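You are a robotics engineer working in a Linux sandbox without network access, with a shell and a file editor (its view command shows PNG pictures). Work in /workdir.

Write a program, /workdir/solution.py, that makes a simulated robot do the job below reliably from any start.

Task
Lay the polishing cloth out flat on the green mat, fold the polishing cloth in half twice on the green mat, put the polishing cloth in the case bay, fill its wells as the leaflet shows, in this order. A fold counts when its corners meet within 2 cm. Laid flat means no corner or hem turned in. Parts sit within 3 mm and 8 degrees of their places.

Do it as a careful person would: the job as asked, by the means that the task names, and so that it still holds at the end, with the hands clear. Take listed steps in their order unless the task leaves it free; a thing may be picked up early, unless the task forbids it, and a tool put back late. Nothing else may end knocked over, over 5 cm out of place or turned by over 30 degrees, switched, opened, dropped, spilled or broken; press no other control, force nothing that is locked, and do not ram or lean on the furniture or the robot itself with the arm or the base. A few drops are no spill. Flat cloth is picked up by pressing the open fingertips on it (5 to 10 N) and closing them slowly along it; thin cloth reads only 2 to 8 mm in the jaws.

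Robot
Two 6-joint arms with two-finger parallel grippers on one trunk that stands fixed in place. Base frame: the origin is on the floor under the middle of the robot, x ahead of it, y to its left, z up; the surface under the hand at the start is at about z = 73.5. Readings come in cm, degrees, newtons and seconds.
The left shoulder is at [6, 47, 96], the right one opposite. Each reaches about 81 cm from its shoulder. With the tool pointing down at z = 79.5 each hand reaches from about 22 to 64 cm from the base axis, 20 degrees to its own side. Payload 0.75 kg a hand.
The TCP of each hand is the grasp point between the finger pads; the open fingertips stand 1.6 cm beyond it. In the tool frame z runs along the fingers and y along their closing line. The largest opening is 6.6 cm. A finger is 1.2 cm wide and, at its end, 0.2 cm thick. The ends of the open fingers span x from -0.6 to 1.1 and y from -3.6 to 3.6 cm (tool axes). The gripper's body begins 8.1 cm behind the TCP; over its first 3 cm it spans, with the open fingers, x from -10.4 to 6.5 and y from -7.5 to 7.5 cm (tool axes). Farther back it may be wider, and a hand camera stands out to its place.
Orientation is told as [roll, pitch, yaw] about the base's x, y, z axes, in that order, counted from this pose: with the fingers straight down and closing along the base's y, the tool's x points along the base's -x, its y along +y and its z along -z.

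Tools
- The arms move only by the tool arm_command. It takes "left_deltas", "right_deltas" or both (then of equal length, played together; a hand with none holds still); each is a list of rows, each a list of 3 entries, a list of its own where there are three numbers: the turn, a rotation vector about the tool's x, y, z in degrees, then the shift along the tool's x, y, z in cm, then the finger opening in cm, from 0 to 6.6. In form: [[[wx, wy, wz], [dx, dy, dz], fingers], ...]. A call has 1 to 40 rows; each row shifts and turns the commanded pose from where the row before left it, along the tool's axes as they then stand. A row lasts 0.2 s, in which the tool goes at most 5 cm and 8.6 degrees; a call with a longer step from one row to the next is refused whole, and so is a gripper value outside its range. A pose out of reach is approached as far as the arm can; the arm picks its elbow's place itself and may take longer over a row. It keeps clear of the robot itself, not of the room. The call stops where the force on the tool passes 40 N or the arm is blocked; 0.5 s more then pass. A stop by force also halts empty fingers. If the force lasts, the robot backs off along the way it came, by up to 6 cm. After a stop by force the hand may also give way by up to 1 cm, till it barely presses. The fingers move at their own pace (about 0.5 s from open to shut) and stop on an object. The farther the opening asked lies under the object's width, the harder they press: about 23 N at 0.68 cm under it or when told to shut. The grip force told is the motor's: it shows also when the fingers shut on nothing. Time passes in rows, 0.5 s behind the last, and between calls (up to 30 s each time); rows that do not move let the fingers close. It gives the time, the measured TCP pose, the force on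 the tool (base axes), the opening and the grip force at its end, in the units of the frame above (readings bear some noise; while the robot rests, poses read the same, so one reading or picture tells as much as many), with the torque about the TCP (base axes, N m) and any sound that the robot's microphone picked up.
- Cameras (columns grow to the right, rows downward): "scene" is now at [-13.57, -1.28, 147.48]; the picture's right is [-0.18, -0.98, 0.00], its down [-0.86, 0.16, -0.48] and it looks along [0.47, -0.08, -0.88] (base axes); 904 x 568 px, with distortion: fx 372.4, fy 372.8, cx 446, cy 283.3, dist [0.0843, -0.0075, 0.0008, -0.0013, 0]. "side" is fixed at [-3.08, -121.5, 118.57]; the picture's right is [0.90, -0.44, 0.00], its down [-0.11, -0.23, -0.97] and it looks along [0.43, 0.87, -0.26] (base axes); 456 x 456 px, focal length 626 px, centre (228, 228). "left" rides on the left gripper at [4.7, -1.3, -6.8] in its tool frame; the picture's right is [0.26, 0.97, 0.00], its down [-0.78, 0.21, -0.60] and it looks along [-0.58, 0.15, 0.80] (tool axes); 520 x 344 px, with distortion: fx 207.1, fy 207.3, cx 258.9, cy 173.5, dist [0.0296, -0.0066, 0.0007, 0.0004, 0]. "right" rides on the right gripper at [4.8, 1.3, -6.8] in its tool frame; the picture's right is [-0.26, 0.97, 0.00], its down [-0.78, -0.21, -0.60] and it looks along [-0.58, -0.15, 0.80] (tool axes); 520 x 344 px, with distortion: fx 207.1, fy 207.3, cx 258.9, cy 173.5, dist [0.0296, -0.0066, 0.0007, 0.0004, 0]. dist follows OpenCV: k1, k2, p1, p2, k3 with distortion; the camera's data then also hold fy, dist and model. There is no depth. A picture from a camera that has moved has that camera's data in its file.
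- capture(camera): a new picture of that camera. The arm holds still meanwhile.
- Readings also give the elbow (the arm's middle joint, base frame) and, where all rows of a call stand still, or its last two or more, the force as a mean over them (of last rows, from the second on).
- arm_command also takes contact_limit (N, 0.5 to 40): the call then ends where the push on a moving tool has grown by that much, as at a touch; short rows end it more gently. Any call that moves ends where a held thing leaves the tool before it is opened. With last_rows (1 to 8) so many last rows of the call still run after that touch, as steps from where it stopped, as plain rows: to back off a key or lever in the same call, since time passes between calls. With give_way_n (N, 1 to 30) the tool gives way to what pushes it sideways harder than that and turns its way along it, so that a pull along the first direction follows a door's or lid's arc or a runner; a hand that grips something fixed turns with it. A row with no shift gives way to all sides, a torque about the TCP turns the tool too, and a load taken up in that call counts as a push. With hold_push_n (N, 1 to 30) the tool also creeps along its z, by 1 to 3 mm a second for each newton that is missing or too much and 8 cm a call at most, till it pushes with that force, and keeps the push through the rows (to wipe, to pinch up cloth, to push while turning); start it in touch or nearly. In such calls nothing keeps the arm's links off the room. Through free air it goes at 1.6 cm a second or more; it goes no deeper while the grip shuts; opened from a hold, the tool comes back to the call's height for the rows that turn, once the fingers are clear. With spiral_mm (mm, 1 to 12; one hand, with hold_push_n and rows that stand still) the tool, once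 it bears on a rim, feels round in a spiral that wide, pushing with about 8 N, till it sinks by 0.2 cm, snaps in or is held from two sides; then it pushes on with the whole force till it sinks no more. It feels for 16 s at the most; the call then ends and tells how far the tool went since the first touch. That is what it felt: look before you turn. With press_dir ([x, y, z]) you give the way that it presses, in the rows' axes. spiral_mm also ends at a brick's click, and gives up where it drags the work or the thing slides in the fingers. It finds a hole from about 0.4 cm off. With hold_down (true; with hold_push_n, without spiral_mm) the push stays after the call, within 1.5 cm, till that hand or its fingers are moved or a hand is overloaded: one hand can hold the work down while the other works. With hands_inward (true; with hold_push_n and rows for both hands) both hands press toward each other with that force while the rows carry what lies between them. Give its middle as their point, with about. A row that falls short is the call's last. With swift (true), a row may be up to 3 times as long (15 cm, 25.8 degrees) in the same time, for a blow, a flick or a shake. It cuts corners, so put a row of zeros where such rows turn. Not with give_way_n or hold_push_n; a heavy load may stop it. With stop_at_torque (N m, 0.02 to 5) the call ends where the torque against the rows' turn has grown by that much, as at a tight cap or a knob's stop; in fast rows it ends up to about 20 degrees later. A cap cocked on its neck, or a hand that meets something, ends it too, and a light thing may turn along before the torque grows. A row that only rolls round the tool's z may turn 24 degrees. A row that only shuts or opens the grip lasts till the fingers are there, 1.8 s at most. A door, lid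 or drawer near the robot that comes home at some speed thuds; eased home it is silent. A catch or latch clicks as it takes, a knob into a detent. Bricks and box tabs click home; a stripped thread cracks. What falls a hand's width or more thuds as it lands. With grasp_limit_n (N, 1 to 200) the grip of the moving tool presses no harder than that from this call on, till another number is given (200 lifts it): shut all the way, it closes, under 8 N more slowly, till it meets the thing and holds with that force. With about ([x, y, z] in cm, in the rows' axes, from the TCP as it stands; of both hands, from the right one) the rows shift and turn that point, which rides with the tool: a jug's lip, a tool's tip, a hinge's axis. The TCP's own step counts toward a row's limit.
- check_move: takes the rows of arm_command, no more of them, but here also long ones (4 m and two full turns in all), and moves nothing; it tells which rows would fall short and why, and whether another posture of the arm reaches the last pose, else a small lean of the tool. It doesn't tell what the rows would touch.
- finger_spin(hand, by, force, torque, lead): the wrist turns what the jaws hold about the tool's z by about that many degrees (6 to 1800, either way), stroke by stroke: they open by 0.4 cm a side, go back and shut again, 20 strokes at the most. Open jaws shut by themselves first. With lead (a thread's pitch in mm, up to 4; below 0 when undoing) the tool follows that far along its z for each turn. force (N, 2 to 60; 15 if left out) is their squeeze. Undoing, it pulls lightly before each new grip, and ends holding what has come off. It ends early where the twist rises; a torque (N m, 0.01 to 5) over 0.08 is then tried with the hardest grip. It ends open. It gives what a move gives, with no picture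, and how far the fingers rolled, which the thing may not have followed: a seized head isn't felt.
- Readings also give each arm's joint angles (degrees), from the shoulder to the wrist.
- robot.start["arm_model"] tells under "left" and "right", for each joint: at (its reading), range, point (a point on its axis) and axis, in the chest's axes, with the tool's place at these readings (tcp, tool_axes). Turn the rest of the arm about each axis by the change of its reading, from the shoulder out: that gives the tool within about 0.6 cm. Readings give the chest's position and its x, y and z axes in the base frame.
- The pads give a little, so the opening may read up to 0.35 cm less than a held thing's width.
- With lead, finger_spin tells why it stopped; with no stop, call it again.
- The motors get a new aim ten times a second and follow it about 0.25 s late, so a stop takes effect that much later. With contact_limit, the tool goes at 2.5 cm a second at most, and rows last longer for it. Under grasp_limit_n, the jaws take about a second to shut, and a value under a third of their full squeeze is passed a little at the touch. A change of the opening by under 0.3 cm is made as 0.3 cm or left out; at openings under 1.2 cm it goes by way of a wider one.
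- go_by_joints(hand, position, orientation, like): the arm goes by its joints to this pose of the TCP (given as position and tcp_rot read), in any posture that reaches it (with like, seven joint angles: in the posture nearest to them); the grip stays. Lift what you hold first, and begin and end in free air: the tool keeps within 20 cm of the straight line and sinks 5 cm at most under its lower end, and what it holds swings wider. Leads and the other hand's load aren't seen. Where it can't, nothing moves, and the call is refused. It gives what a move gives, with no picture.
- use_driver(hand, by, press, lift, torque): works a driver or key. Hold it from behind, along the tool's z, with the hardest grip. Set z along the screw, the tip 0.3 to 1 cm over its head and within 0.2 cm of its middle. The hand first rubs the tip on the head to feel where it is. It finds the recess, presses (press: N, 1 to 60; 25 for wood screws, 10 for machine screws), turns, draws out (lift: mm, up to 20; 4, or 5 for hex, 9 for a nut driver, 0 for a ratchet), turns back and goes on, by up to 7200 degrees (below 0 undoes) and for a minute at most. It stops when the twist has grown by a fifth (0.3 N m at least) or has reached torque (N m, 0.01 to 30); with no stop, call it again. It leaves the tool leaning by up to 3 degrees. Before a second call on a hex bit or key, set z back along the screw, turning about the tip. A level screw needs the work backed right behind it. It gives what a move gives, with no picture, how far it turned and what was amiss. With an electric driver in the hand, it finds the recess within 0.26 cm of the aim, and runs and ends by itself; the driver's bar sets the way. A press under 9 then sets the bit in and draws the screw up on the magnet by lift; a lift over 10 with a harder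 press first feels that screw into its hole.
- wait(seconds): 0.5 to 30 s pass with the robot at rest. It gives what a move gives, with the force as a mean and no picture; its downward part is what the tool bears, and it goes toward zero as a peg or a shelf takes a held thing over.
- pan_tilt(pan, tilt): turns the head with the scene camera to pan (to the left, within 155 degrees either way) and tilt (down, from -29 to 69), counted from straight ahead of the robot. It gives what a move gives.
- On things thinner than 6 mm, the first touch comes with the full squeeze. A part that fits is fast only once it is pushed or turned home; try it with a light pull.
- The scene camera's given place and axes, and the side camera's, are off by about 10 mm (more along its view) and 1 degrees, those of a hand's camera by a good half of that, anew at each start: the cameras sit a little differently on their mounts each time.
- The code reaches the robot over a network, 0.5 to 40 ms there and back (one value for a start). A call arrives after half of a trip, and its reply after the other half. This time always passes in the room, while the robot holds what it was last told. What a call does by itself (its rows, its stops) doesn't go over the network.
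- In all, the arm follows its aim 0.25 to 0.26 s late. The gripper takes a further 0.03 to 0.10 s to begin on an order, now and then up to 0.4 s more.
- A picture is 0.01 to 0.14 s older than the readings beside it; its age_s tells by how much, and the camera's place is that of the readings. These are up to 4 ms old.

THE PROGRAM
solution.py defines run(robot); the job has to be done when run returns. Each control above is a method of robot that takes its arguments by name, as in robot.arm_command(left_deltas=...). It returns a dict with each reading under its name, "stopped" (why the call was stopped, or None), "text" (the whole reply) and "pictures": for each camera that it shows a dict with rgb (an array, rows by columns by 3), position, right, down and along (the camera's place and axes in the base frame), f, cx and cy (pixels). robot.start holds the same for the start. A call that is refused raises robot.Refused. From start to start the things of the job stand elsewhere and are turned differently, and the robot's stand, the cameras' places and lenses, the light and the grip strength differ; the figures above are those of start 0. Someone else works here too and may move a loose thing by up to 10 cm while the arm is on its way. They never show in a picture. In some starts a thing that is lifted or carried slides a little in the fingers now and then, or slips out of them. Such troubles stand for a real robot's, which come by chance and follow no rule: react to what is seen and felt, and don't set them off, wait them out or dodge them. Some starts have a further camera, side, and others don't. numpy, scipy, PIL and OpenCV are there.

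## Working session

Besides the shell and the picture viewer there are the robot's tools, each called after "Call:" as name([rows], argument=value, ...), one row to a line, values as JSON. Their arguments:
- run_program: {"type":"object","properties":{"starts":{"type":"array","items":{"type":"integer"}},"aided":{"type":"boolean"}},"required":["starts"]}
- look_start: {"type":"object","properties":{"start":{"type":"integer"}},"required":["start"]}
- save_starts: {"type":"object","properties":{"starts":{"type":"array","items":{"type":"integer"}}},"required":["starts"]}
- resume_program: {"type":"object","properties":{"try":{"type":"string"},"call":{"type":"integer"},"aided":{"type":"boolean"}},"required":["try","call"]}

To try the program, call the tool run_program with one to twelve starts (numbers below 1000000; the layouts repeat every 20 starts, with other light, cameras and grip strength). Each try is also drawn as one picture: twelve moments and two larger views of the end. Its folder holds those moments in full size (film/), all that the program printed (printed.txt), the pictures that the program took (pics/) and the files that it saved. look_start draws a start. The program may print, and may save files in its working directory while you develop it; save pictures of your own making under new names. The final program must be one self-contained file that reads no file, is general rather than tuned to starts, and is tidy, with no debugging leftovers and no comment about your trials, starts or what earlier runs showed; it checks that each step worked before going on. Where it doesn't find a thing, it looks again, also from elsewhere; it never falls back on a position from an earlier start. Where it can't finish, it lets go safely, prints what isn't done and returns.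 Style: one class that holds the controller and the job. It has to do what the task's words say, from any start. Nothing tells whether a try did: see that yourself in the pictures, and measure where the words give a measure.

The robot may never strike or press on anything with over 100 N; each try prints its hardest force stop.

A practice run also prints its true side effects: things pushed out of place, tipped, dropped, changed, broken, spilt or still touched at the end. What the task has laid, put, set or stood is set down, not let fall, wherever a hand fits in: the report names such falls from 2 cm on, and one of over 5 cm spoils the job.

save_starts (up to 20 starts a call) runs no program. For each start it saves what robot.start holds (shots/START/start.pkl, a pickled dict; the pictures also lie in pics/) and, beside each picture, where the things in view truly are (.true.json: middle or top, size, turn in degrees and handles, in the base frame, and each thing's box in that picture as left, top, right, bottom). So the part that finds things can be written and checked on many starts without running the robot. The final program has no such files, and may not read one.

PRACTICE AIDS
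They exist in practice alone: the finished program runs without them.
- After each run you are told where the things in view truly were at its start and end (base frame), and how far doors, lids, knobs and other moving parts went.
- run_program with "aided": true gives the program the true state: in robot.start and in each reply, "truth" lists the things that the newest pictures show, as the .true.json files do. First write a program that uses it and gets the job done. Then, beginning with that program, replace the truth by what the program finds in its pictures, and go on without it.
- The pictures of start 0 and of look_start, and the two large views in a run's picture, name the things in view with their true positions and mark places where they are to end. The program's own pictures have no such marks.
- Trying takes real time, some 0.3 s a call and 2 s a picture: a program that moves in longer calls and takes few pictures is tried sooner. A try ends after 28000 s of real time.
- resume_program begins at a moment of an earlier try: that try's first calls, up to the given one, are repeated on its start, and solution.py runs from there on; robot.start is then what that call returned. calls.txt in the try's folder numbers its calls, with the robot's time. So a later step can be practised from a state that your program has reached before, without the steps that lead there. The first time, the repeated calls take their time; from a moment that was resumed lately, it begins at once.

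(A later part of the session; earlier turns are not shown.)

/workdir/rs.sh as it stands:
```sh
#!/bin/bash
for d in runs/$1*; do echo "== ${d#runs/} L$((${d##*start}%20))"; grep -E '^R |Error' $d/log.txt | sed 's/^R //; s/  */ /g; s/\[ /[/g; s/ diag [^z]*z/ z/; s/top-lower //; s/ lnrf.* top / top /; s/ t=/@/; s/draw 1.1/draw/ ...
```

Call:
run_program(starts=[520,522,524,525,526,527,528,530,532,533,535,537], aided=true)

```text
start 520: the program ran to its end; ended at 355 s after 279 calls; force stops 0; side effects: none; picture: runs/103_start520/film.png
truly, at the start (base frame, cm): polishing cloth middle [51.6, 38.3, 74.9], its own corners [[55.9, 45.3, 72.0], [48.5, 39.7, 73.6], [42.5, 30.1, 73.6], [62.6, 35.6, 73.6]], 27% lying open; green mat top [51.0, 6.0, 73.7], turned -90.0 degrees; case bay top [56.5, -25.0, 73.9], turned -90.0 degrees; lens spray middle [32.7, -27.9, 77.9], turned 76.0 degrees; dust blower middle [41.3, -27.2, 77.9], turned -83.0 degrees; swab tube middle [33.1, -17.2, 77.3], turned -169.0 degrees; dusting brush middle [42.0, -33.4, 77.1], turned -109.0 degrees; grease pot middle [41.3, -20.6, 75.3], turned 159.0 degrees; colour filter middle [36.6, -38.0, 75.1], turned -121.0 degrees; colour filter middle [49.2, -49.6, 75.1], turned 172.0 degrees; optics care case middle [56.5, -30.0, 74.7], turned -90.0 degrees; narrow copper plate middle [37.0, -49.5, 74.9], turned -90.0 degrees; wide copper plate middle [37.0, -54.5, 74.9], turned -90.0 degrees; plate rest middle [37.0, -58.5, 74.1], turned 0.0 degrees; lower cell frame middle [47.0, -60.0, 74.1], turned -90.0 degrees; wide copper plate middle [37.0, -61.3, 74.9], turned -90.0 degrees
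truly, at the end (base frame, cm): polishing cloth middle [56.2, -25.3, 74.4], its own corners [[62.4, -17.0, 74.5], [61.7, -17.3, 74.2], [61.5, -16.2, 74.0], [62.4, -20.1, 75.1]], 28% lying open; green mat top [51.0, 6.0, 73.7], turned -90.0 degrees; case bay top [56.5, -25.0, 73.9], turned -90.0 degrees; lens spray middle [32.7, -27.9, 77.9], turned 76.0 degrees; dust blower middle [41.3, -27.2, 77.9], turned -83.0 degrees; swab tube middle [33.1, -17.2, 77.3], turned -169.0 degrees; dusting brush middle [42.0, -33.4, 77.1], turned -109.0 degrees; grease pot middle [41.3, -20.6, 75.3], turned 159.0 degrees; colour filter middle [36.6, -38.0, 75.1], turned -121.0 degrees; colour filter middle [49.2, -49.6, 75.1], turned 172.0 degrees; narrow copper plate middle [37.0, -49.5, 74.9], turned -90.0 degrees; wide copper plate middle [37.0, -54.5, 74.9], turned -90.0 degrees; plate rest middle [37.0, -58.5, 74.1], turned 0.0 degrees; wide copper plate middle [37.0, -61.3, 74.9], turned -90.0 degrees; narrow copper plate middle [37.0, -66.7, 74.9], turned -90.0 degrees; lower cell frame middle [47.0, -60.0, 74.1], turned -90.0 degrees

start 522: the program ran to its end; ended at 361 s after 283 calls; force stops 0; side effects: none; picture: runs/103_start522/film.png
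truly, at the start (base frame, cm): polishing cloth middle [46.0, 44.3, 74.4], its own corners [[39.5, 51.6, 64.7], [42.0, 45.5, 73.6], [42.3, 31.7, 73.6], [52.9, 46.0, 73.8]], 24% lying open; green mat top [46.0, 11.0, 73.7], turned -90.0 degrees; case bay top [51.5, -20.0, 73.9], turned -90.0 degrees; lens spray middle [27.3, -31.8, 77.9], turned 96.0 degrees; dust blower middle [34.7, -25.2, 77.9], turned -6.0 degrees; swab tube middle [39.6, -44.9, 77.3], turned 174.0 degrees; dusting brush middle [33.4, -31.0, 77.1], turned 93.0 degrees; grease pot middle [27.3, -12.3, 75.3], turned -8.0 degrees; colour filter middle [34.8, -18.8, 75.1], turned -117.0 degrees; colour filter middle [34.9, -37.1, 75.1], turned 33.0 degrees; optics care case middle [51.5, -25.0, 74.7], turned -90.0 degrees; narrow copper plate middle [32.0, -44.5, 74.9], turned -90.0 degrees; wide copper plate middle [32.0, -49.5, 74.9], turned -90.0 degrees; plate rest middle [32.0, -53.5, 74.1], turned 0.0 degrees
truly, at the end (base frame, cm): polishing cloth middle [49.4, -22.3, 74.7], its own corners [[53.7, -13.0, 74.2], [53.7, -13.8, 74.1], [51.7, -12.9, 74.0], [54.9, -15.0, 75.0]], 24% lying open; green mat top [46.0, 11.0, 73.7], turned -90.0 degrees; case bay top [51.5, -20.0, 73.9], turned -90.0 degrees; lens spray middle [27.3, -31.8, 77.9], turned 96.0 degrees; dust blower middle [34.7, -25.2, 77.9], turned -6.0 degrees; swab tube middle [39.6, -44.9, 77.3], turned 174.0 degrees; dusting brush middle [33.4, -31.0, 77.1], turned 93.0 degrees; grease pot middle [27.3, -12.3, 75.3], turned -8.0 degrees; colour filter middle [34.8, -18.8, 75.1], turned -117.0 degrees; colour filter middle [34.9, -37.1, 75.1], turned 33.0 degrees; wide copper plate middle [32.0, -49.5, 74.9], turned -90.0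 degrees; narrow copper plate middle [32.0, -44.5, 74.9], turned -90.0 degrees; wide copper plate middle [32.0, -56.3, 74.9], turned -90.0 degrees; plate rest middle [32.0, -53.5, 74.1], turned 0.0 degrees; narrow copper plate middle [32.0, -61.7, 74.9], turned -90.0 degrees; lower cell frame middle [42.0, -55.0, 74.1], turned -90.0 degrees

start 524: the program ran to its end; ended at 271 s after 220 calls; force stops 2, the hardest at 40 N; side effects: none; picture: runs/103_start524/film.png
truly, at the start (base frame, cm): polishing cloth middle [50.1, 27.2, 75.3], its own corners [[50.8, 34.2, 73.6], [46.3, 26.8, 73.6], [49.2, 13.9, 73.8], [59.5, 32.4, 73.6]], 26% lying open; green mat top [51.0, 1.0, 73.7], turned -90.0 degrees; case bay top [56.5, -30.0, 73.9], turned -90.0 degrees; lens spray middle [31.9, -44.8, 77.9], turned -91.0 degrees; dust blower middle [39.4, -31.6, 77.9], turned 161.0 degrees; swab tube middle [41.1, -40.1, 77.3], turned 78.0 degrees; dusting brush middle [38.8, -25.9, 77.1], turned -176.0 degrees; grease pot middle [33.8, -20.1, 75.3], turned -129.0 degrees; colour filter middle [33.2, -39.1, 75.1], turned -27.0 degrees; colour filter middle [32.5, -31.4, 75.1], turned -113.0 degrees; optics care case middle [56.5, -35.0, 74.7], turned -90.0 degrees; narrow copper plate middle [37.0, -54.5, 74.9], turned -90.0 degrees; wide copper plate middle [37.0, -59.5, 74.9], turned -90.0 degrees
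truly, at the end (base frame, cm): polishing cloth middle [55.6, -31.9, 74.3], its own corners [[61.9, -24.0, 74.5], [61.8, -24.6, 74.3], [62.3, -24.6, 74.0], [61.6, -24.3, 74.9]], 26% lying open; green mat top [51.0, 1.0, 73.7], turned -90.0 degrees; case bay top [56.5, -30.0, 73.9], turned -90.0 degrees; lens spray middle [31.9, -44.8, 77.9], turned -91.0 degrees; dust blower middle [39.4, -31.6, 77.9], turned 161.0 degrees; swab tube middle [41.1, -40.1, 77.3], turned 78.0 degrees; dusting brush middle [38.8, -25.9, 77.1], turned -176.0 degrees; grease pot middle [33.8, -20.1, 75.3], turned -129.0 degrees; colour filter middle [33.2, -39.1, 75.1], turned -27.0 degrees; colour filter middle [32.5, -31.4, 75.1], turned -113.0 degrees; narrow copper plate middle [37.0, -54.5, 74.9], turned -90.0 degrees; wide copper plate middle [37.0, -59.5, 74.9], turned -90.0 degrees; plate rest middle [37.0, -63.5, 74.1], turned 0.0 degrees; wide copper plate middle [37.0, -66.3, 74.9], turned -90.0 degrees; narrow copper plate middle [37.0, -71.7, 74.9], turned -90.0 degrees; lower cell frame middle [47.0, -65.0, 74.1], turned -90.0 degrees

start 525: the program ran to its end; ended at 536 s after 433 calls; force stops 3, the hardest at 40 N; side effects: none; picture: runs/103_start525/film.png
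truly, at the start (base frame, cm): polishing cloth middle [56.5, 47.8, 74.9], its own corners [[56.3, 56.7, 71.7], [51.7, 49.4, 73.6], [50.8, 36.8, 73.6], [62.8, 47.9, 73.6]], 28% lying open; green mat top [56.0, 16.0, 73.7], turned -90.0 degrees; case bay top [61.5, -15.0, 73.9], turned -90.0 degrees; lens spray middle [44.5, -11.1, 77.9], turned 142.0 degrees; dust blower middle [38.8, -13.1, 77.9], turned -10.0 degrees; swab tube middle [43.3, -22.1, 77.3], turned 38.0 degrees; dusting brush middle [48.4, -39.2, 77.1], turned 141.0 degrees; grease pot middle [37.8, -19.6, 75.3], turned -93.0 degrees; colour filter middle [46.4, -27.6, 75.1], turned 33.0 degrees; colour filter middle [37.2, -29.1, 75.1], turned -14.0 degrees; narrow copper plate middle [42.0, -39.5, 74.9], turned -90.0 degrees; wide copper plate middle [42.0, -44.5, 74.9], turned -90.0 degrees; optics care case middle [61.5, -20.0, 74.7], turned -90.0 degrees
truly, at the end (base frame, cm): polishing cloth middle [43.1, 11.5, 75.7], its own corners [[41.0, 11.4, 73.8], [35.6, 4.9, 76.1], [43.2, 6.6, 74.2], [50.0, 13.7, 73.8]], 22% lying open; green mat top [56.0, 16.0, 73.7], turned -90.0 degrees; case bay top [61.5, -15.0, 73.9], turned -90.0 degrees; lens spray middle [44.5, -11.1, 77.9], turned 142.0 degrees; dust blower middle [38.8, -13.1, 77.9], turned -10.0 degrees; swab tube middle [43.3, -22.1, 77.3], turned 38.0 degrees; dusting brush middle [48.4, -39.2, 77.1], turned 141.0 degrees; grease pot middle [37.8, -19.6, 75.3], turned -93.0 degrees; colour filter middle [46.4, -27.6, 75.1], turned 33.0 degrees; colour filter middle [37.2, -29.1, 75.1], turned -14.0 degrees; wide copper plate middle [42.0, -44.5, 74.9], turned -90.0 degrees; narrow copper plate middle [42.0, -39.5, 74.9], turned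 -90.0 degrees; wide copper plate middle [42.0, -51.3, 74.9], turned -90.0 degrees; plate rest middle [42.0, -48.5, 74.1], turned 0.0 degrees; narrow copper plate middle [42.0, -56.7, 74.9], turned -90.0 degrees; lower cell frame middle [52.0, -50.0, 74.1], turned -90.0 degrees

start 526: the program ran to its end; ended at 396 s after 328 calls; force stops 0; side effects: none; picture: runs/103_start526/film.png
truly, at the start (base frame, cm): polishing cloth middle [48.9, 33.3, 75.1], its own corners [[54.1, 39.4, 74.1], [46.3, 36.4, 73.6], [38.2, 24.5, 73.8], [60.5, 33.7, 73.6]], 31% lying open; green mat top [46.0, 6.0, 73.7], turned -90.0 degrees; case bay top [51.5, -25.0, 73.9], turned -90.0 degrees; lens spray middle [27.2, -37.1, 77.9], turned 3.0 degrees; dust blower middle [35.7, -38.6, 77.9], turned -172.0 degrees; swab tube middle [27.4, -18.0, 77.3], turned 63.0 degrees; dusting brush middle [33.2, -16.8, 77.1], turned 59.0 degrees; grease pot middle [36.1, -29.6, 75.3], turned 61.0 degrees; colour filter middle [42.8, -48.6, 75.1], turned 167.0 degrees; colour filter middle [29.3, -22.8, 75.1], turned -178.0 degrees; optics care case middle [51.5, -30.0, 74.7], turned -90.0 degrees; narrow copper plate middle [32.0, -49.5, 74.9], turned -90.0 degrees; leaflet middle [77.6, -19.7, 86.8], turned -93.0 degrees; wide copper plate middle [32.0, -54.5, 74.9], turned -90.0 degrees; plate rest middle [32.0, -58.5, 74.1], turned 0.0 degrees; lower cell frame middle [42.0, -60.0, 74.1], turned -90.0 degrees
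truly, at the end (base frame, cm): polishing cloth middle [54.1, -24.9, 74.9], its own corners [[62.6, -19.8, 78.3], [61.4, -19.2, 76.4], [61.0, -22.5, 74.9], [61.1, -22.0, 76.6]], 25% lying open; green mat top [46.0, 6.0, 73.7], turned -90.0 degrees; case bay top [51.5, -25.0, 73.9], turned -90.0 degrees; lens spray middle [27.2, -37.1, 77.9], turned 3.0 degrees; dust blower middle [35.7, -38.6, 77.9], turned -172.0 degrees; swab tube middle [27.4, -18.0, 77.3], turned 63.0 degrees; dusting brush middle [33.2, -16.8, 77.1], turned 59.0 degrees; grease pot middle [36.1, -29.6, 75.3], turned 61.0 degrees; colour filter middle [42.8, -48.6, 75.1], turned 167.0 degrees; colour filter middle [29.3, -22.8, 75.1], turned -178.0 degrees; narrow copper plate middle [32.0, -49.5, 74.9], turned -90.0 degrees; wide copper plate middle [32.0, -54.5, 74.9], turned -90.0 degrees; plate rest middle [32.0, -58.5, 74.1], turned 0.0 degrees; wide copper plate middle [32.0, -61.3, 74.9], turned -90.0 degrees; narrow copper plate middle [32.0, -66.7, 74.9], turned -90.0 degrees; lower cell frame middle [42.0, -60.0, 74.1], turned -90.0 degrees

start 527: the program ran to its end; ended at 533 s after 411 calls; force stops 2, the hardest at 40 N; side effects: none; picture: runs/103_start527/film.png
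truly, at the start (base frame, cm): polishing cloth middle [44.8, 22.6, 75.2], its own corners [[48.9, 28.4, 74.7], [41.8, 24.7, 73.6], [36.3, 14.6, 73.8], [55.6, 21.6, 73.6]], 25% lying open; green mat top [51.0, -4.0, 73.7], turned -90.0 degrees; case bay top [56.5, -35.0, 73.9], turned -90.0 degrees; lens spray middle [33.5, -46.0, 77.9], turned -143.0 degrees; dust blower middle [41.6, -35.1, 77.9], turned -109.0 degrees; swab tube middle [30.6, -26.1, 77.3], turned -20.0 degrees; dusting brush middle [32.9, -50.8, 77.1], turned 14.0 degrees; grease pot middle [36.7, -27.6, 75.3], turned 53.0 degrees; colour filter middle [40.0, -41.1, 75.1], turned -78.0 degrees; colour filter middle [34.5, -39.5, 75.1], turned -114.0 degrees; optics care case middle [56.5, -40.0, 74.7], turned -90.0 degrees; narrow copper plate middle [37.0, -59.5, 74.9], turned -90.0 degrees; wide copper plate middle [37.0, -64.5, 74.9], turned -90.0 degrees
truly, at the end (base frame, cm): polishing cloth middle [46.6, -4.5, 74.0], its own corners [[31.4, 9.7, 74.0], [33.7, -19.5, 74.6], [57.4, -18.0, 73.8], [55.6, 10.2, 74.0]], 87% lying open; green mat top [51.0, -4.0, 73.7], turned -90.0 degrees; case bay top [56.5, -35.0, 73.9], turned -90.0 degrees; lens spray middle [33.5, -46.0, 77.9], turned -143.0 degrees; dust blower middle [41.6, -35.1, 77.9], turned -109.0 degrees; swab tube middle [30.6, -26.1, 77.3], turned -20.0 degrees; dusting brush middle [32.9, -50.8, 77.1], turned 14.0 degrees; grease pot middle [36.7, -27.6, 75.3], turned 53.0 degrees; colour filter middle [40.0, -41.1, 75.1], turned -78.0 degrees; colour filter middle [34.5, -39.5, 75.1], turned -114.0 degrees; narrow copper plate middle [37.0, -59.5, 74.9], turned -90.0 degrees; wide copper plate middle [37.0, -64.5, 74.9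], turned -90.0 degrees; plate rest middle [37.0, -68.5, 74.1], turned 0.0 degrees; wide copper plate middle [37.0, -71.3, 74.9], turned -90.0 degrees; narrow copper plate middle [37.0, -76.7, 74.9], turned -90.0 degrees; lower cell frame middle [47.0, -70.0, 74.1], turned -90.0 degrees

start 528: the program ran to its end; ended at 345 s after 278 calls; force stops 2, the hardest at 40 N; side effects: none; picture: runs/103_start528/film.png
truly, at the start (base frame, cm): polishing cloth middle [43.5, 29.1, 75.1], its own corners [[48.3, 34.5, 74.0], [40.3, 31.5, 73.6], [32.0, 20.9, 73.6], [55.7, 27.6, 73.6]], 31% lying open; green mat top [46.0, 1.0, 73.7], turned -90.0 degrees; case bay top [51.5, -30.0, 73.9], turned -90.0 degrees; lens spray middle [36.2, -36.2, 77.9], turned -44.0 degrees; dust blower middle [35.5, -45.2, 77.9], turned -137.0 degrees; swab tube middle [37.6, -53.6, 77.3], turned 157.0 degrees; dusting brush middle [30.1, -23.6, 77.1], turned -164.0 degrees; grease pot middle [35.0, -22.9, 75.3], turned 93.0 degrees; colour filter middle [29.3, -41.5, 75.1], turned 104.0 degrees; colour filter middle [33.7, -29.1, 75.1], turned -3.0 degrees; optics care case middle [51.5, -35.0, 74.7], turned -90.0 degrees; narrow copper plate middle [32.0, -54.5, 74.9], turned -90.0 degrees
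truly, at the end (base frame, cm): polishing cloth middle [52.6, -30.3, 74.5], its own corners [[61.0, -23.2, 75.0], [58.6, -24.2, 74.1], [58.3, -23.6, 74.0], [61.0, -25.7, 75.8]], 29% lying open; green mat top [46.0, 1.0, 73.7], turned -90.0 degrees; case bay top [51.5, -30.0, 73.9], turned -90.0 degrees; lens spray middle [36.2, -36.2, 77.9], turned -44.0 degrees; dust blower middle [35.5, -45.2, 77.9], turned -137.0 degrees; swab tube middle [37.6, -53.6, 77.3], turned 157.0 degrees; dusting brush middle [30.1, -23.6, 77.1], turned -164.0 degrees; grease pot middle [35.0, -22.9, 75.3], turned 93.0 degrees; colour filter middle [29.3, -41.5, 75.1], turned 104.0 degrees; colour filter middle [33.7, -29.1, 75.1], turned -3.0 degrees; narrow copper plate middle [32.0, -54.5, 74.9], turned -90.0 degrees; wide copper plate middle [32.0, -59.5, 74.9], turned -90.0 degrees; plate rest middle [32.0, -63.5, 74.1], turned 0.0 degrees; wide copper plate middle [32.0, -66.3, 74.9], turned -90.0 degrees; narrow copper plate middle [32.0, -71.7, 74.9], turned -90.0 degrees; lower cell frame middle [42.0, -65.0, 74.1], turned -90.0 degrees

start 530: the program ran to its end; ended at 385 s after 299 calls; force stops 0; side effects: none; picture: runs/103_start530/film.png
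truly, at the start (base frame, cm): polishing cloth middle [52.9, 33.4, 75.2], its own corners [[55.8, 40.5, 74.0], [49.8, 33.8, 73.6], [48.8, 22.7, 73.8], [61.7, 35.8, 73.6]], 23% lying open; green mat top [46.0, 11.0, 73.7], turned -90.0 degrees; case bay top [51.5, -20.0, 73.9], turned -90.0 degrees; lens spray middle [38.0, -10.2, 77.9], turned 1.0 degrees; dust blower middle [35.4, -16.2, 77.9], turned -95.0 degrees; swab tube middle [35.5, -36.8, 77.3], turned -8.0 degrees; dusting brush middle [28.3, -29.5, 77.1], turned -26.0 degrees; grease pot middle [29.6, -22.3, 75.3], turned -70.0 degrees; colour filter middle [34.3, -31.9, 75.1], turned 98.0 degrees; colour filter middle [28.8, -14.8, 75.1], turned 86.0 degrees; optics care case middle [51.5, -25.0, 74.7], turned -90.0 degrees; narrow copper plate middle [32.0, -44.5, 74.9], turned -90.0 degrees; wide copper plate middle [32.0, -49.5, 74.9], turned -90.0 degrees
truly, at the end (base frame, cm): polishing cloth middle [50.7, -19.2, 74.5], its own corners [[52.3, -9.3, 76.7], [52.3, -9.3, 76.4], [58.2, -11.9, 74.1], [60.0, -15.7, 74.0]], 30% lying open; green mat top [46.0, 11.0, 73.7], turned -90.0 degrees; case bay top [51.5, -20.0, 73.9], turned -90.0 degrees; lens spray middle [38.0, -10.2, 77.9], turned 1.0 degrees; dust blower middle [35.4, -16.2, 77.9], turned -95.0 degrees; swab tube middle [35.5, -36.8, 77.3], turned -8.0 degrees; dusting brush middle [28.3, -29.5, 77.1], turned -26.0 degrees; grease pot middle [29.6, -22.3, 75.3], turned -70.0 degrees; colour filter middle [34.3, -31.9, 75.1], turned 98.0 degrees; colour filter middle [28.8, -14.8, 75.1], turned 86.0 degrees; narrow copper plate middle [32.0, -44.5, 74.9], turned -90.0 degrees; wide copper plate middle [32.0, -49.5, 74.9], turned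 -90.0 degrees; wide copper plate middle [32.0, -56.3, 74.9], turned -90.0 degrees; plate rest middle [32.0, -53.5, 74.1], turned 0.0 degrees; narrow copper plate middle [32.0, -61.7, 74.9], turned -90.0 degrees; lower cell frame middle [42.0, -55.0, 74.1], turned -90.0 degrees

start 532: the program ran to its end; ended at 544 s after 418 calls; force stops 0; side effects: none; picture: runs/103_start532/film.png
truly, at the start (base frame, cm): polishing cloth middle [50.8, 38.4, 75.1], its own corners [[52.9, 45.4, 74.0], [47.3, 39.9, 73.6], [49.0, 25.7, 73.8], [61.3, 42.4, 73.6]], 27% lying open; green mat top [51.0, 11.0, 73.7], turned -90.0 degrees; case bay top [56.5, -20.0, 73.9], turned -90.0 degrees; lens spray middle [41.3, -34.6, 77.9], turned -125.0 degrees; dust blower middle [42.2, -20.0, 77.9], turned -95.0 degrees; swab tube middle [50.9, -44.0, 77.3], turned -162.0 degrees; dusting brush middle [41.7, -12.5, 77.1], turned -78.0 degrees; grease pot middle [33.4, -24.7, 75.3], turned 11.0 degrees; colour filter middle [34.7, -33.0, 75.1], turned -140.0 degrees; colour filter middle [34.5, -16.0, 75.1], turned 169.0 degrees; optics care case middle [56.5, -25.0, 74.7], turned -90.0 degrees; narrow copper plate middle [37.0, -44.5, 74.9], turned -90.0 degrees; wide copper plate middle [37.0, -49.5, 74.9], turned -90.0 degrees
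truly, at the end (base frame, cm): polishing cloth middle [43.9, 10.8, 74.1], its own corners [[30.2, -4.1, 73.6], [58.0, -3.6, 74.6], [57.9, 24.5, 73.8], [29.3, 24.0, 73.6]], 88% lying open; green mat top [51.0, 11.0, 73.7], turned -90.0 degrees; case bay top [56.5, -20.0, 73.9], turned -90.0 degrees; lens spray middle [41.3, -34.6, 77.9], turned -125.0 degrees; dust blower middle [42.2, -20.0, 77.9], turned -95.0 degrees; swab tube middle [50.9, -44.0, 77.3], turned -162.0 degrees; dusting brush middle [41.7, -12.5, 77.1], turned -78.0 degrees; grease pot middle [33.4, -24.7, 75.3], turned 11.0 degrees; colour filter middle [34.7, -33.0, 75.1], turned -140.0 degrees; colour filter middle [34.5, -16.0, 75.1], turned 169.0 degrees; wide copper plate middle [37.0, -49.5, 74.9], turned -90.0 degrees; narrow copper plate middle [37.0, -44.5, 74.9], turned -90.0 degrees; wide copper plate middle [37.0, -56.3, 74.9], turned -90.0 degrees; plate rest middle [37.0, -53.5, 74.1], turned 0.0 degrees; narrow copper plate middle [37.0, -61.7, 74.9], turned -90.0 degrees; lower cell frame middle [47.0, -55.0, 74.1], turned -90.0 degrees

start 533: the program ran to its end; ended at 325 s after 258 calls; force stops 0; side effects: none; picture: runs/103_start533/film.png
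truly, at the start (base frame, cm): polishing cloth middle [50.3, 35.8, 75.2], its own corners [[53.8, 40.3, 74.3], [46.8, 37.6, 73.6], [42.0, 27.9, 73.8], [62.1, 34.9, 73.6]], 27% lying open; green mat top [51.0, 11.0, 73.7], turned -90.0 degrees; case bay top [56.5, -20.0, 73.9], turned -90.0 degrees; lens spray middle [37.1, -23.0, 77.9], turned 18.0 degrees; dust blower middle [42.6, -17.0, 77.9], turned 162.0 degrees; swab tube middle [53.9, -43.8, 77.3], turned -106.0 degrees; dusting brush middle [34.7, -36.2, 77.1], turned 60.0 degrees; grease pot middle [32.2, -12.0, 75.3], turned -5.0 degrees; colour filter middle [40.2, -37.9, 75.1], turned -55.0 degrees; colour filter middle [41.6, -10.9, 75.1], turned -88.0 degrees
truly, at the end (base frame, cm): polishing cloth middle [39.8, 7.2, 74.1], its own corners [[46.5, 21.4, 74.3], [46.3, -7.3, 74.1], [46.1, -6.9, 74.4], [46.2, 21.3, 74.4]], 48% lying open; green mat top [51.0, 11.0, 73.7], turned -90.0 degrees; case bay top [56.5, -20.0, 73.9], turned -90.0 degrees; lens spray middle [37.1, -23.0, 77.9], turned 18.0 degrees; dust blower middle [42.6, -17.0, 77.9], turned 162.0 degrees; swab tube middle [53.9, -43.8, 77.3], turned -106.0 degrees; dusting brush middle [34.7, -36.2, 77.1], turned 60.0 degrees; grease pot middle [32.2, -12.0, 75.3], turned -5.0 degrees; colour filter middle [40.2, -37.9, 75.1], turned -55.0 degrees; colour filter middle [41.6, -10.9, 75.1], turned -88.0 degrees; narrow copper plate middle [37.0, -44.5, 74.9], turned -90.0 degrees; wide copper plate middle [37.0, -49.5, 74.9], turned -90.0 degrees; wide copper plate middle [37.0, -56.3, 74.9], turned -90.0 degrees; plate rest middle [37.0, -53.5, 74.1], turned 0.0 degrees; narrow copper plate middle [37.0, -61.7, 74.9], turned -90.0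 degrees; lower cell frame middle [47.0, -55.0, 74.1], turned -90.0 degrees

start 535: the program ran to its end; ended at 565 s after 429 calls; force stops 1, the hardest at 40 N; side effects: none; picture: runs/103_start535/film.png
truly, at the start (base frame, cm): polishing cloth middle [54.4, 39.2, 75.1], its own corners [[57.9, 45.9, 74.3], [50.6, 40.5, 73.6], [47.6, 28.7, 73.8], [65.3, 40.9, 73.6]], 27% lying open; green mat top [51.0, 11.0, 73.7], turned -90.0 degrees; case bay top [56.5, -20.0, 73.9], turned -90.0 degrees; lens spray middle [41.5, -31.5, 77.9], turned 147.0 degrees; dust blower middle [34.7, -10.4, 77.9], turned 165.0 degrees; swab tube middle [37.0, -36.6, 77.3], turned 117.0 degrees; dusting brush middle [35.9, -29.3, 77.1], turned -44.0 degrees; grease pot middle [40.2, -17.7, 75.3], turned 22.0 degrees; colour filter middle [45.0, -45.2, 75.1], turned 88.0 degrees; colour filter middle [31.7, -20.9, 75.1], turned -53.0 degrees; optics care case middle [56.5, -25.0, 74.7], turned -90.0 degrees; narrow copper plate middle [37.0, -44.5, 74.9], turned -90.0 degrees
truly, at the end (base frame, cm): polishing cloth middle [43.1, 12.8, 73.9], its own corners [[29.5, 27.7, 73.7], [29.0, -1.1, 73.6], [57.8, -1.8, 73.8], [55.8, 27.4, 73.8]], 96% lying open; green mat top [51.0, 11.0, 73.7], turned -90.0 degrees; case bay top [56.5, -20.0, 73.9], turned -90.0 degrees; lens spray middle [41.5, -31.5, 77.9], turned 147.0 degrees; dust blower middle [34.7, -10.4, 77.9], turned 165.0 degrees; swab tube middle [37.0, -36.6, 77.3], turned 117.0 degrees; dusting brush middle [35.9, -29.3, 77.1], turned -44.0 degrees; grease pot middle [40.2, -17.7, 75.3], turned 22.0 degrees; colour filter middle [45.0, -45.2, 75.1], turned 88.0 degrees; colour filter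 middle [31.7, -20.9, 75.1], turned -53.0 degrees; narrow copper plate middle [37.0, -44.5, 74.9], turned -90.0 degrees; wide copper plate middle [37.0, -49.5, 74.9], turned -90.0 degrees; wide copper plate middle [37.0, -56.3, 74.9], turned -90.0 degrees; plate rest middle [37.0, -53.5, 74.1], turned 0.0 degrees; narrow copper plate middle [37.0, -61.7, 74.9], turned -90.0 degrees; lower cell frame middle [47.0, -55.0, 74.1], turned -90.0 degrees

start 537: the program ran to its end; ended at 461 s after 350 calls; force stops 0; side effects: none; picture: runs/103_start537/film.png
truly, at the start (base frame, cm): polishing cloth middle [44.2, 39.7, 74.5], its own corners [[40.0, 45.6, 63.8], [41.1, 39.7, 73.6], [39.2, 27.4, 73.6], [52.0, 40.5, 73.6]], 22% lying open; green mat top [46.0, 6.0, 73.7], turned -90.0 degrees; case bay top [51.5, -25.0, 73.9], turned -90.0 degrees; lens spray middle [26.7, -16.2, 77.9], turned -145.0 degrees; dust blower middle [31.6, -36.1, 77.9], turned 172.0 degrees; swab tube middle [31.1, -28.8, 77.3], turned 33.0 degrees; dusting brush middle [38.8, -39.2, 77.1], turned -89.0 degrees; grease pot middle [33.9, -17.9, 75.3], turned -84.0 degrees; colour filter middle [27.8, -42.2, 75.1], turned -81.0 degrees; colour filter middle [36.6, -24.0, 75.1], turned -114.0 degrees; optics care case middle [51.5, -30.0, 74.7], turned -90.0 degrees; narrow copper plate middle [32.0, -49.5, 74.9], turned -90.0 degrees; leaflet middle [76.0, -25.0, 86.8], turned -89.0 degrees
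truly, at the end (base frame, cm): polishing cloth middle [51.3, -26.1, 74.4], its own corners [[58.7, -20.3, 74.6], [58.2, -18.5, 74.5], [58.2, -18.5, 74.3], [55.0, -17.1, 74.4]], 28% lying open; green mat top [46.0, 6.0, 73.7], turned -90.0 degrees; case bay top [51.5, -25.0, 73.9], turned -90.0 degrees; lens spray middle [26.7, -16.2, 77.9], turned -145.0 degrees; dust blower middle [31.6, -36.1, 77.9], turned 172.0 degrees; swab tube middle [31.1, -28.8, 77.3], turned 33.0 degrees; dusting brush middle [38.8, -39.2, 77.1], turned -89.0 degrees; grease pot middle [33.9, -17.9, 75.3], turned -84.0 degrees; colour filter middle [27.8, -42.2, 75.1], turned -81.0 degrees; colour filter middle [36.6, -24.0, 75.1], turned -114.0 degrees; narrow copper plate middle [32.0, -49.5, 74.9], turned -90.0 degrees; wide copper plate middle [32.0, -54.5, 74.9], turned -90.0 degrees; plate rest middle [32.0, -58.5, 74.1], turned 0.0 degrees; wide copper plate middle [32.0, -61.3, 74.9], turned -90.0 degrees; narrow copper plate middle [32.0, -66.7, 74.9], turned -90.0 degrees; lower cell frame middle [42.0, -60.0, 74.1], turned -90.0 degrees
```

```bash
cd /workdir; ./rs.sh 103 200; grep HANG runs/103*/log.txt | cut -c1-220
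```

```text
== 103_start520 L0
draw; A@90; pull; flat True a869 top 1.4 over -1.3 #3; fold_once True a446 [15.3 30.2]@155; fold1 left [-0.1 0.3 0.8] right [0.2 -0.3 0.7] hem [-3.7 0.4 0.5] sides [15.3 30.2] #4
fold_again True a234 [15.2 16.3]@210
square along [0.9 0. 0.3 -1.2] out [0.1 -0.4 -0.3 0.6] z [0.5 0.3 0.1 1.1] SPREAD 2.28 #5
fold_again True a227 [15.2 16.3]@248
square along [0.2 -0.2 -0.1 0.1] out [0.1 -0.2 1.1 -0.9] z [0.6 0.3 0.1 1.2] SPREAD 2.34 #6
fold_again True a236 [15.9 16.5]@285
square along [0.3 -0.4 -0.4 0.5] out [-0.1 -0. 1.7 -1.6] z [0.6 0.3 0.1 1.3] SPREAD 3.57 #7
fold_again False a233 [16.1 16.7]@314
stow_cloth True None@349
bay True [5. 7.3] z [0.6 0.3 0.1 1.2] SPREAD 4.15
stops: force 0 left 0 short 0
== 103_start522 L2
draw; A@89; pull; flat True a868 top 1.3 over -0.7 #3; fold_once True a446 [15.3 30.1]@153; fold1 left [0.1 0.2 0.5] right [0.4 -0.2 0.5] hem [0.5 -2.9 0.3] sides [15.3 30.1] #4
fold_again True a230 [15.5 15.8]@204
square along [0. -0. 0.4 -0.4] out [0.8 -0.6 -0.6 0.4] z [0.4 0.3 0.1 0.9] SPREAD 1.53 #5
fold_again True a231 [15.4 15.6]@242
square along [0.2 -0.2 0.3 -0.4] out [0.3 -0.1 -0.4 0.2] z [0.5 0.3 0.1 0.8] SPREAD 1.14 #6
fold_again True a235 [15.7 16.4]@280
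square along [-0.2 -0.5 -0.2 0.9] out [1.3 0.9 0.7 -2.8] z [0.4 0.3 0.1 1.1] SPREAD 4.30 #7
fold_again True a235 [16. 16.3]@319
square along [0.6 0.3 -1.6 0.7] out [0.5 -0.3 1.7 -1.8] z [0.2 0.1 0.1 1. ] SPREAD 4.26 #8
stow_cloth True None@356
bay True [2.3 6.7] z [0.3 0.2 0.1 1.1] SPREAD 3.96
stops: force 0 left 0 short 0
== 103_start524 L4
draw; A@103; pull; flat True a866 top 1.4 over -1.6 #3; fold_once True a435 [14.9 30.2]@176; fold1 left [0.7 -0.2 0.5] right [0.3 -0.8 0.5] hem [-3.5 3.4 0.3] sides [14.9 30.2] #4
fold_again True a225 [15.4 15.5]@226
square along [0.3 -0.3 0.2 -0.2] out [0.5 -0.3 -0.8 0.6] z [0.6 0.3 0.1 0.9] SPREAD 1.66 #5
fold_again False a225 [15.5 15.5]@227
fold_again False a225 [15.4 15.5]@228
fold_again False a225 [15.5 15.5]@229
stow_cloth True None@266
bay True [5.7 6. ] z [0.6 0.4 0.1 1. ] SPREAD 1.18
stops: force 2 left 0 short 0
== 103_start525 L5
draw; A@119; pull; pull; pull; draw; A@232; B@319; pull; pull; pull; draw; A@408; pull; pull; pull; draw; A-fail@513;  if s.robot.clock>s.LIMIT and len(s.done)<1: raise RuntimeError('time')
RuntimeError: time
stops: force 3 left 1 short 0
== 103_start526 L6
draw; A@92; pull; pull; flat True a875 top 0.7 over -2.5 #4; fold_once True a450 [16. 31.]@192; fold1 left [-3.1 1.9 0. ] right [0.4 1. 0.2] hem [0.3 0.7 0.2] sides [16. 31.] #5
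fold_again True a229 [15.9 16.2]@249
square along [2.7 0.7 -1.2 -2. ] out [0.9 -0.5 -2.3 1.9] z [0.1 0.1 0.4 0.1] SPREAD 5.05 #6
fold_again False a204 [14.9 16.3]@277
fold_again False a202 [14.9 16.2]@304
fold_again False a201 [15.1 16.3]@332
stow_cloth True None@390
bay False [10.2 4.4] z [4.4 2.5 1. 2.7] SPREAD 4.63
stops: force 0 left 1 short 0
== 103_start527 L7
draw; A@92; pull; B@176; pull; pull; pull; A@280; pull; B@367; pull; pull; pull; B@503; pull;  if s.robot.clock>s.LIMIT and len(s.done)<1: raise RuntimeError('time')
RuntimeError: time
stops: force 2 left 0 short 0
== 103_start528 L8
draw; A@94; pull; flat True a868 top 1.2 over -1.6 #3; fold_once True a449 [15.3 30.4]@160; fold1 left [-0.4 0.5 1. ] right [0.3 0.1 0.7] hem [-2. 2.1 0.5] sides [15.3 30.4] #4
fold_again True a239 [16.4 16.4]@219
square along [1.7 -0.6 -1.3 0.1] out [0.9 -1. -1.4 1.4] z [0.1 0.2 0.1 1. ] SPREAD 3.78 #5
fold_again False a237 [16. 16.8]@253
fold_again False a248 [16.2 18. ]@276
fold_again False a246 [15.3 18.9]@307
stow_cloth True None@339
bay True [8.6 6.2] z [1.1 0.2 0.1 1.9] SPREAD 3.87
stops: force 2 left 3 short 0
== 103_start530 L10
draw; A@94; pull; flat True a863 top 0.6 over -2.9 #3; fold_once True a445 [15.2 30.2]@166; fold1 left [0.1 0.1 0.2] right [0. -0.6 0.3] hem [-2.6 -0.1 0.2] sides [15.2 30.2] #4
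fold_again True a233 [15.8 15.9]@222
square along [0.5 -0.5 -0. -0. ] out [0.3 -0.4 -0.7 0.7] z [0.5 0.3 0.1 0.6] SPREAD 1.50 #5
fold_again True a232 [15.5 15.8]@262
square along [-0.2 -0.5 0.2 0.5] out [0.8 0.4 0.1 -1.3] z [0.6 0.4 0.1 0.7] SPREAD 2.27 #6
fold_again True a244 [17.2 17.2]@300
square along [-3.8 -4.4 3. 5.2] out [1. 0.1 1.4 -2.5] z [0.1 0.1 0.2 0.1] SPREAD 10.00 #7
fold_again False a251 [17.1 18. ]@328
stow_cloth True None@380
bay True [4.6 8.9] z [2.8 2.5 0.2 0.1] SPREAD 10.37
stops: force 0 left 0 short 0
== 103_start532 L12
draw; A@93; pull; B@181; pull; pull; pull; B@312; pull; pull; pull; A@454; draw; B@538;  if s.robot.clock>s.LIMIT and len(s.done)<1: raise RuntimeError('time')
RuntimeError: time
stops: force 0 left 0 short 0
== 103_start533 L13
draw; A@94; pull; B@184; pull; pull; flat True a873 top 0.6 over -1.9 #6; fold_once True a440 [15. 30.1]@276; fold1 left [0.2 0.3 0.2] right [-0.1 0.4 0.3] hem [-3.7 -3.2 0.5] sides [15. 30.1] #7
fold_again False a409 [15.9 28.6]@321
stops: force 0 left 0 short 0
== 103_start535 L15
draw; A@96; pull; B@182; B@239; pull; pull; pull; B@371; A@418; pull; pull; pull; B@558;  if s.robot.clock>s.LIMIT and len(s.done)<1: raise RuntimeError('time')
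RuntimeError: time
stops: force 1 left 0 short 0
== 103_start537 L17
draw; A-fail@83; A@156; B@219; pull; flat True a881 top 0.9 over -1.5 #5; fold_once True a440 [15. 30.6]@282; fold1 left [0.1 0.2 0.1] right [1.4 -0.4 0.2] hem [-2.9 -0.7 0.4] sides [15. 30.6] #6
fold_again True a220 [15.1 15.4]@335
square along [-0.8 0.6 1.3 -1. ] out [0.6 0.1 -0.5 -0.2] z [0.2 0.1 0.3 0.1] SPREAD 2.36 #7
fold_again False a226 [15.1 15.7]@365
fold_again False a234 [15.6 16.4]@394
fold_again False a239 [15.8 16.6]@420
stow_cloth True None@456
bay True [6.1 6.6] z [0.7 0.6 0.4 0.5] SPREAD 4.90
stops: force 0 left 0 short 0
runs/103_start525/log.txt:HANG first right left bottom [28.6 24.8 27.9] z [ 6.  10.9] dx [0.9 3.8] foot None
runs/103_start525/log.txt:HANG waited right left bottom [28.6 24.7 27.9] z [ 6.1 11. ] dx [0.8 3.8] foot None
runs/103_start525/log.txt:HANG shaken right left bottom [28.6 24.8 28. ] z [ 6. 11.] dx [0.9 4.1] foot None
runs/103_start527/log.txt:HANG first right left bottom [26.9 26.6 29.2] z [10.   8.9] dx [-2.2  1.2] foot None
runs/103_start527/log.txt:HANG waited right left bottom [27.  26.5 29. ] z [10.  9.] dx [-2.1  1.1] foot None
runs/103_start527/log.txt:HANG shaken right left bottom [27.  26.4 29. ] z [9.2 9.1] dx [-2.1  0.9] foot None
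runs/103_start527/log.txt:HANG first right left bottom [26.9 24.2 28.3] z [ 9.8 11.1] dx [-0.5  0.8] foot None
runs/103_start527/log.txt:HANG waited right left bottom [26.9 24.2 28.2] z [ 9.8 11.1] dx [-0.5  0.7] foot None
runs/103_start527/log.txt:HANG shaken right left bottom [26.9 24.3 28.3] z [ 9.9 11. ] dx [-0.6  0.7] foot None
runs/103_start527/log.txt:HANG first right left bottom [26.9 26.  28.9] z [9.9 9.1] dx [0.1 0.5] foot None
runs/103_start527/log.txt:HANG waited right left bottom [26.8 26.  28.9] z [10.   9.2] dx [0.2 1.2] foot None
runs/103_start527/log.txt:HANG shaken right left bottom [26.8 26.  28.9] z [10.   9.2] dx [0.  1.1] foot None
runs/103_start532/log.txt:HANG first right left bottom [26.3 26.5 29.2] z [9.6 9.1] dx [-1.7  1. ] foot None
runs/103_start532/log.txt:HANG waited right left bottom [26.3 26.6 29. ] z [9.7 9.1] dx [-1.9  1.1] foot None
runs/103_start532/log.txt:HANG shaken right left bottom [26.3 26.5 29.1] z [9.5 9.1] dx [-1.4  1. ] foot None
runs/103_start532/log.txt:HANG first right left bottom [28.9 26.3 29.3] z [6.8 9.5] dx [0.8 1.3] foot None
runs/103_start532/log.txt:HANG waited right left bottom [28.9 26.4 29.3] z [6.8 9.4] dx [0.6 1.4] foot None
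runs/103_start532/log.txt:HANG shaken right left bottom [29.  26.5 29.5] z [6.8 9.2] dx [0.4 1.7] foot None
runs/103_start532/log.txt:HANG first right left bottom [24.8 26.3 27.9] z [9.7 9. ] dx [ 2.1 -0.7] foot None
runs/103_start532/log.txt:HANG waited right left bottom [25.1 26.2 27.8] z [9.5 9.1] dx [ 2.1 -0.8] foot None
runs/103_start532/log.txt:HANG shaken right left bottom [25.1 26.2 27.8] z [9.4 9.1] dx [ 1.6 -0.9] foot None
runs/103_start533/log.txt:HANG first right left bottom [25.3 25.9 29.5] z [9.2 9. ] dx [2.  1.7] foot None
runs/103_start533/log.txt:HANG waited right left bottom [25.2 25.9 29.5] z [9.4 9. ] dx [2.  2.2] foot None
runs/103_start533/log.txt:HANG shaken right left bottom [25.4 25.9 29.5] z [8.9 9. ] dx [2.8 2.4] foot None
runs/103_start535/log.txt:HANG first right left bottom [26.8 24.  29.4] z [ 8.4 11.3] dx [2.2 1.8] foot None
runs/103_start535/log.txt:HANG waited right left bottom [26.7 23.9 29.5] z [ 8.5 11.4] dx [2.1 1.8] foot None
runs/103_start535/log.txt:HANG shaken right left bottom [27.  24.4 29.4] z [ 8.  10.7] dx [1.9 0.5] foot None
runs/103_start535/log.txt:HANG first right left bottom [24.6 27.3 29.3] z [9.7 7.9] dx [0.2 1.3] foot None
runs/103_start535/log.txt:HANG waited right left bottom [24.5 27.3 29.4] z [10.   7.9] dx [0.2 1.2] foot None
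runs/103_start535/log.txt:HANG shaken right left bottom [24.5 27.3 29.4] z [10.3  8. ] dx [0.3 1. ] foot None
runs/103_start535/log.txt:HANG first right left bottom [24.5 23.5 28.9] z [10.2 11.8] dx [0.5 0.6] foot None
runs/103_start535/log.txt:HANG waited right left bottom [24.4 23.5 28.9] z [10.3 11.8] dx [0.5 0.7] foot None
runs/103_start535/log.txt:HANG shaken right left bottom [24.3 23.6 29. ] z [11.2 11.9] dx [0.1 0.5] foot None
runs/103_start535/log.txt:HANG first right left bottom [25.6 23.1 28.7] z [ 9.1 12.2] dx [1.1 1. ] foot None
runs/103_start535/log.txt:HANG waited right left bottom [25.6 23.1 28.6] z [ 9.2 12.1] dx [0.9 1. ] foot None
runs/103_start535/log.txt:HANG shaken right left bottom [25.6 23.2 28.7] z [ 9.1 12.1] dx [0.8 1. ] foot None
runs/103_start537/log.txt:HANG first right left bottom [22.7 27.5 26.9] z [12.6  9.4] dx [-2.7  0.7] foot None
runs/103_start537/log.txt:HANG waited right left bottom [22.7 27.5 26.8] z [12.6  9.4] dx [-2.6  0.2] foot None
runs/103_start537/log.txt:HANG shaken right left bottom [23.  27.5 26.9] z [12.   9.2] dx [-2.8  0.1] foot None
```

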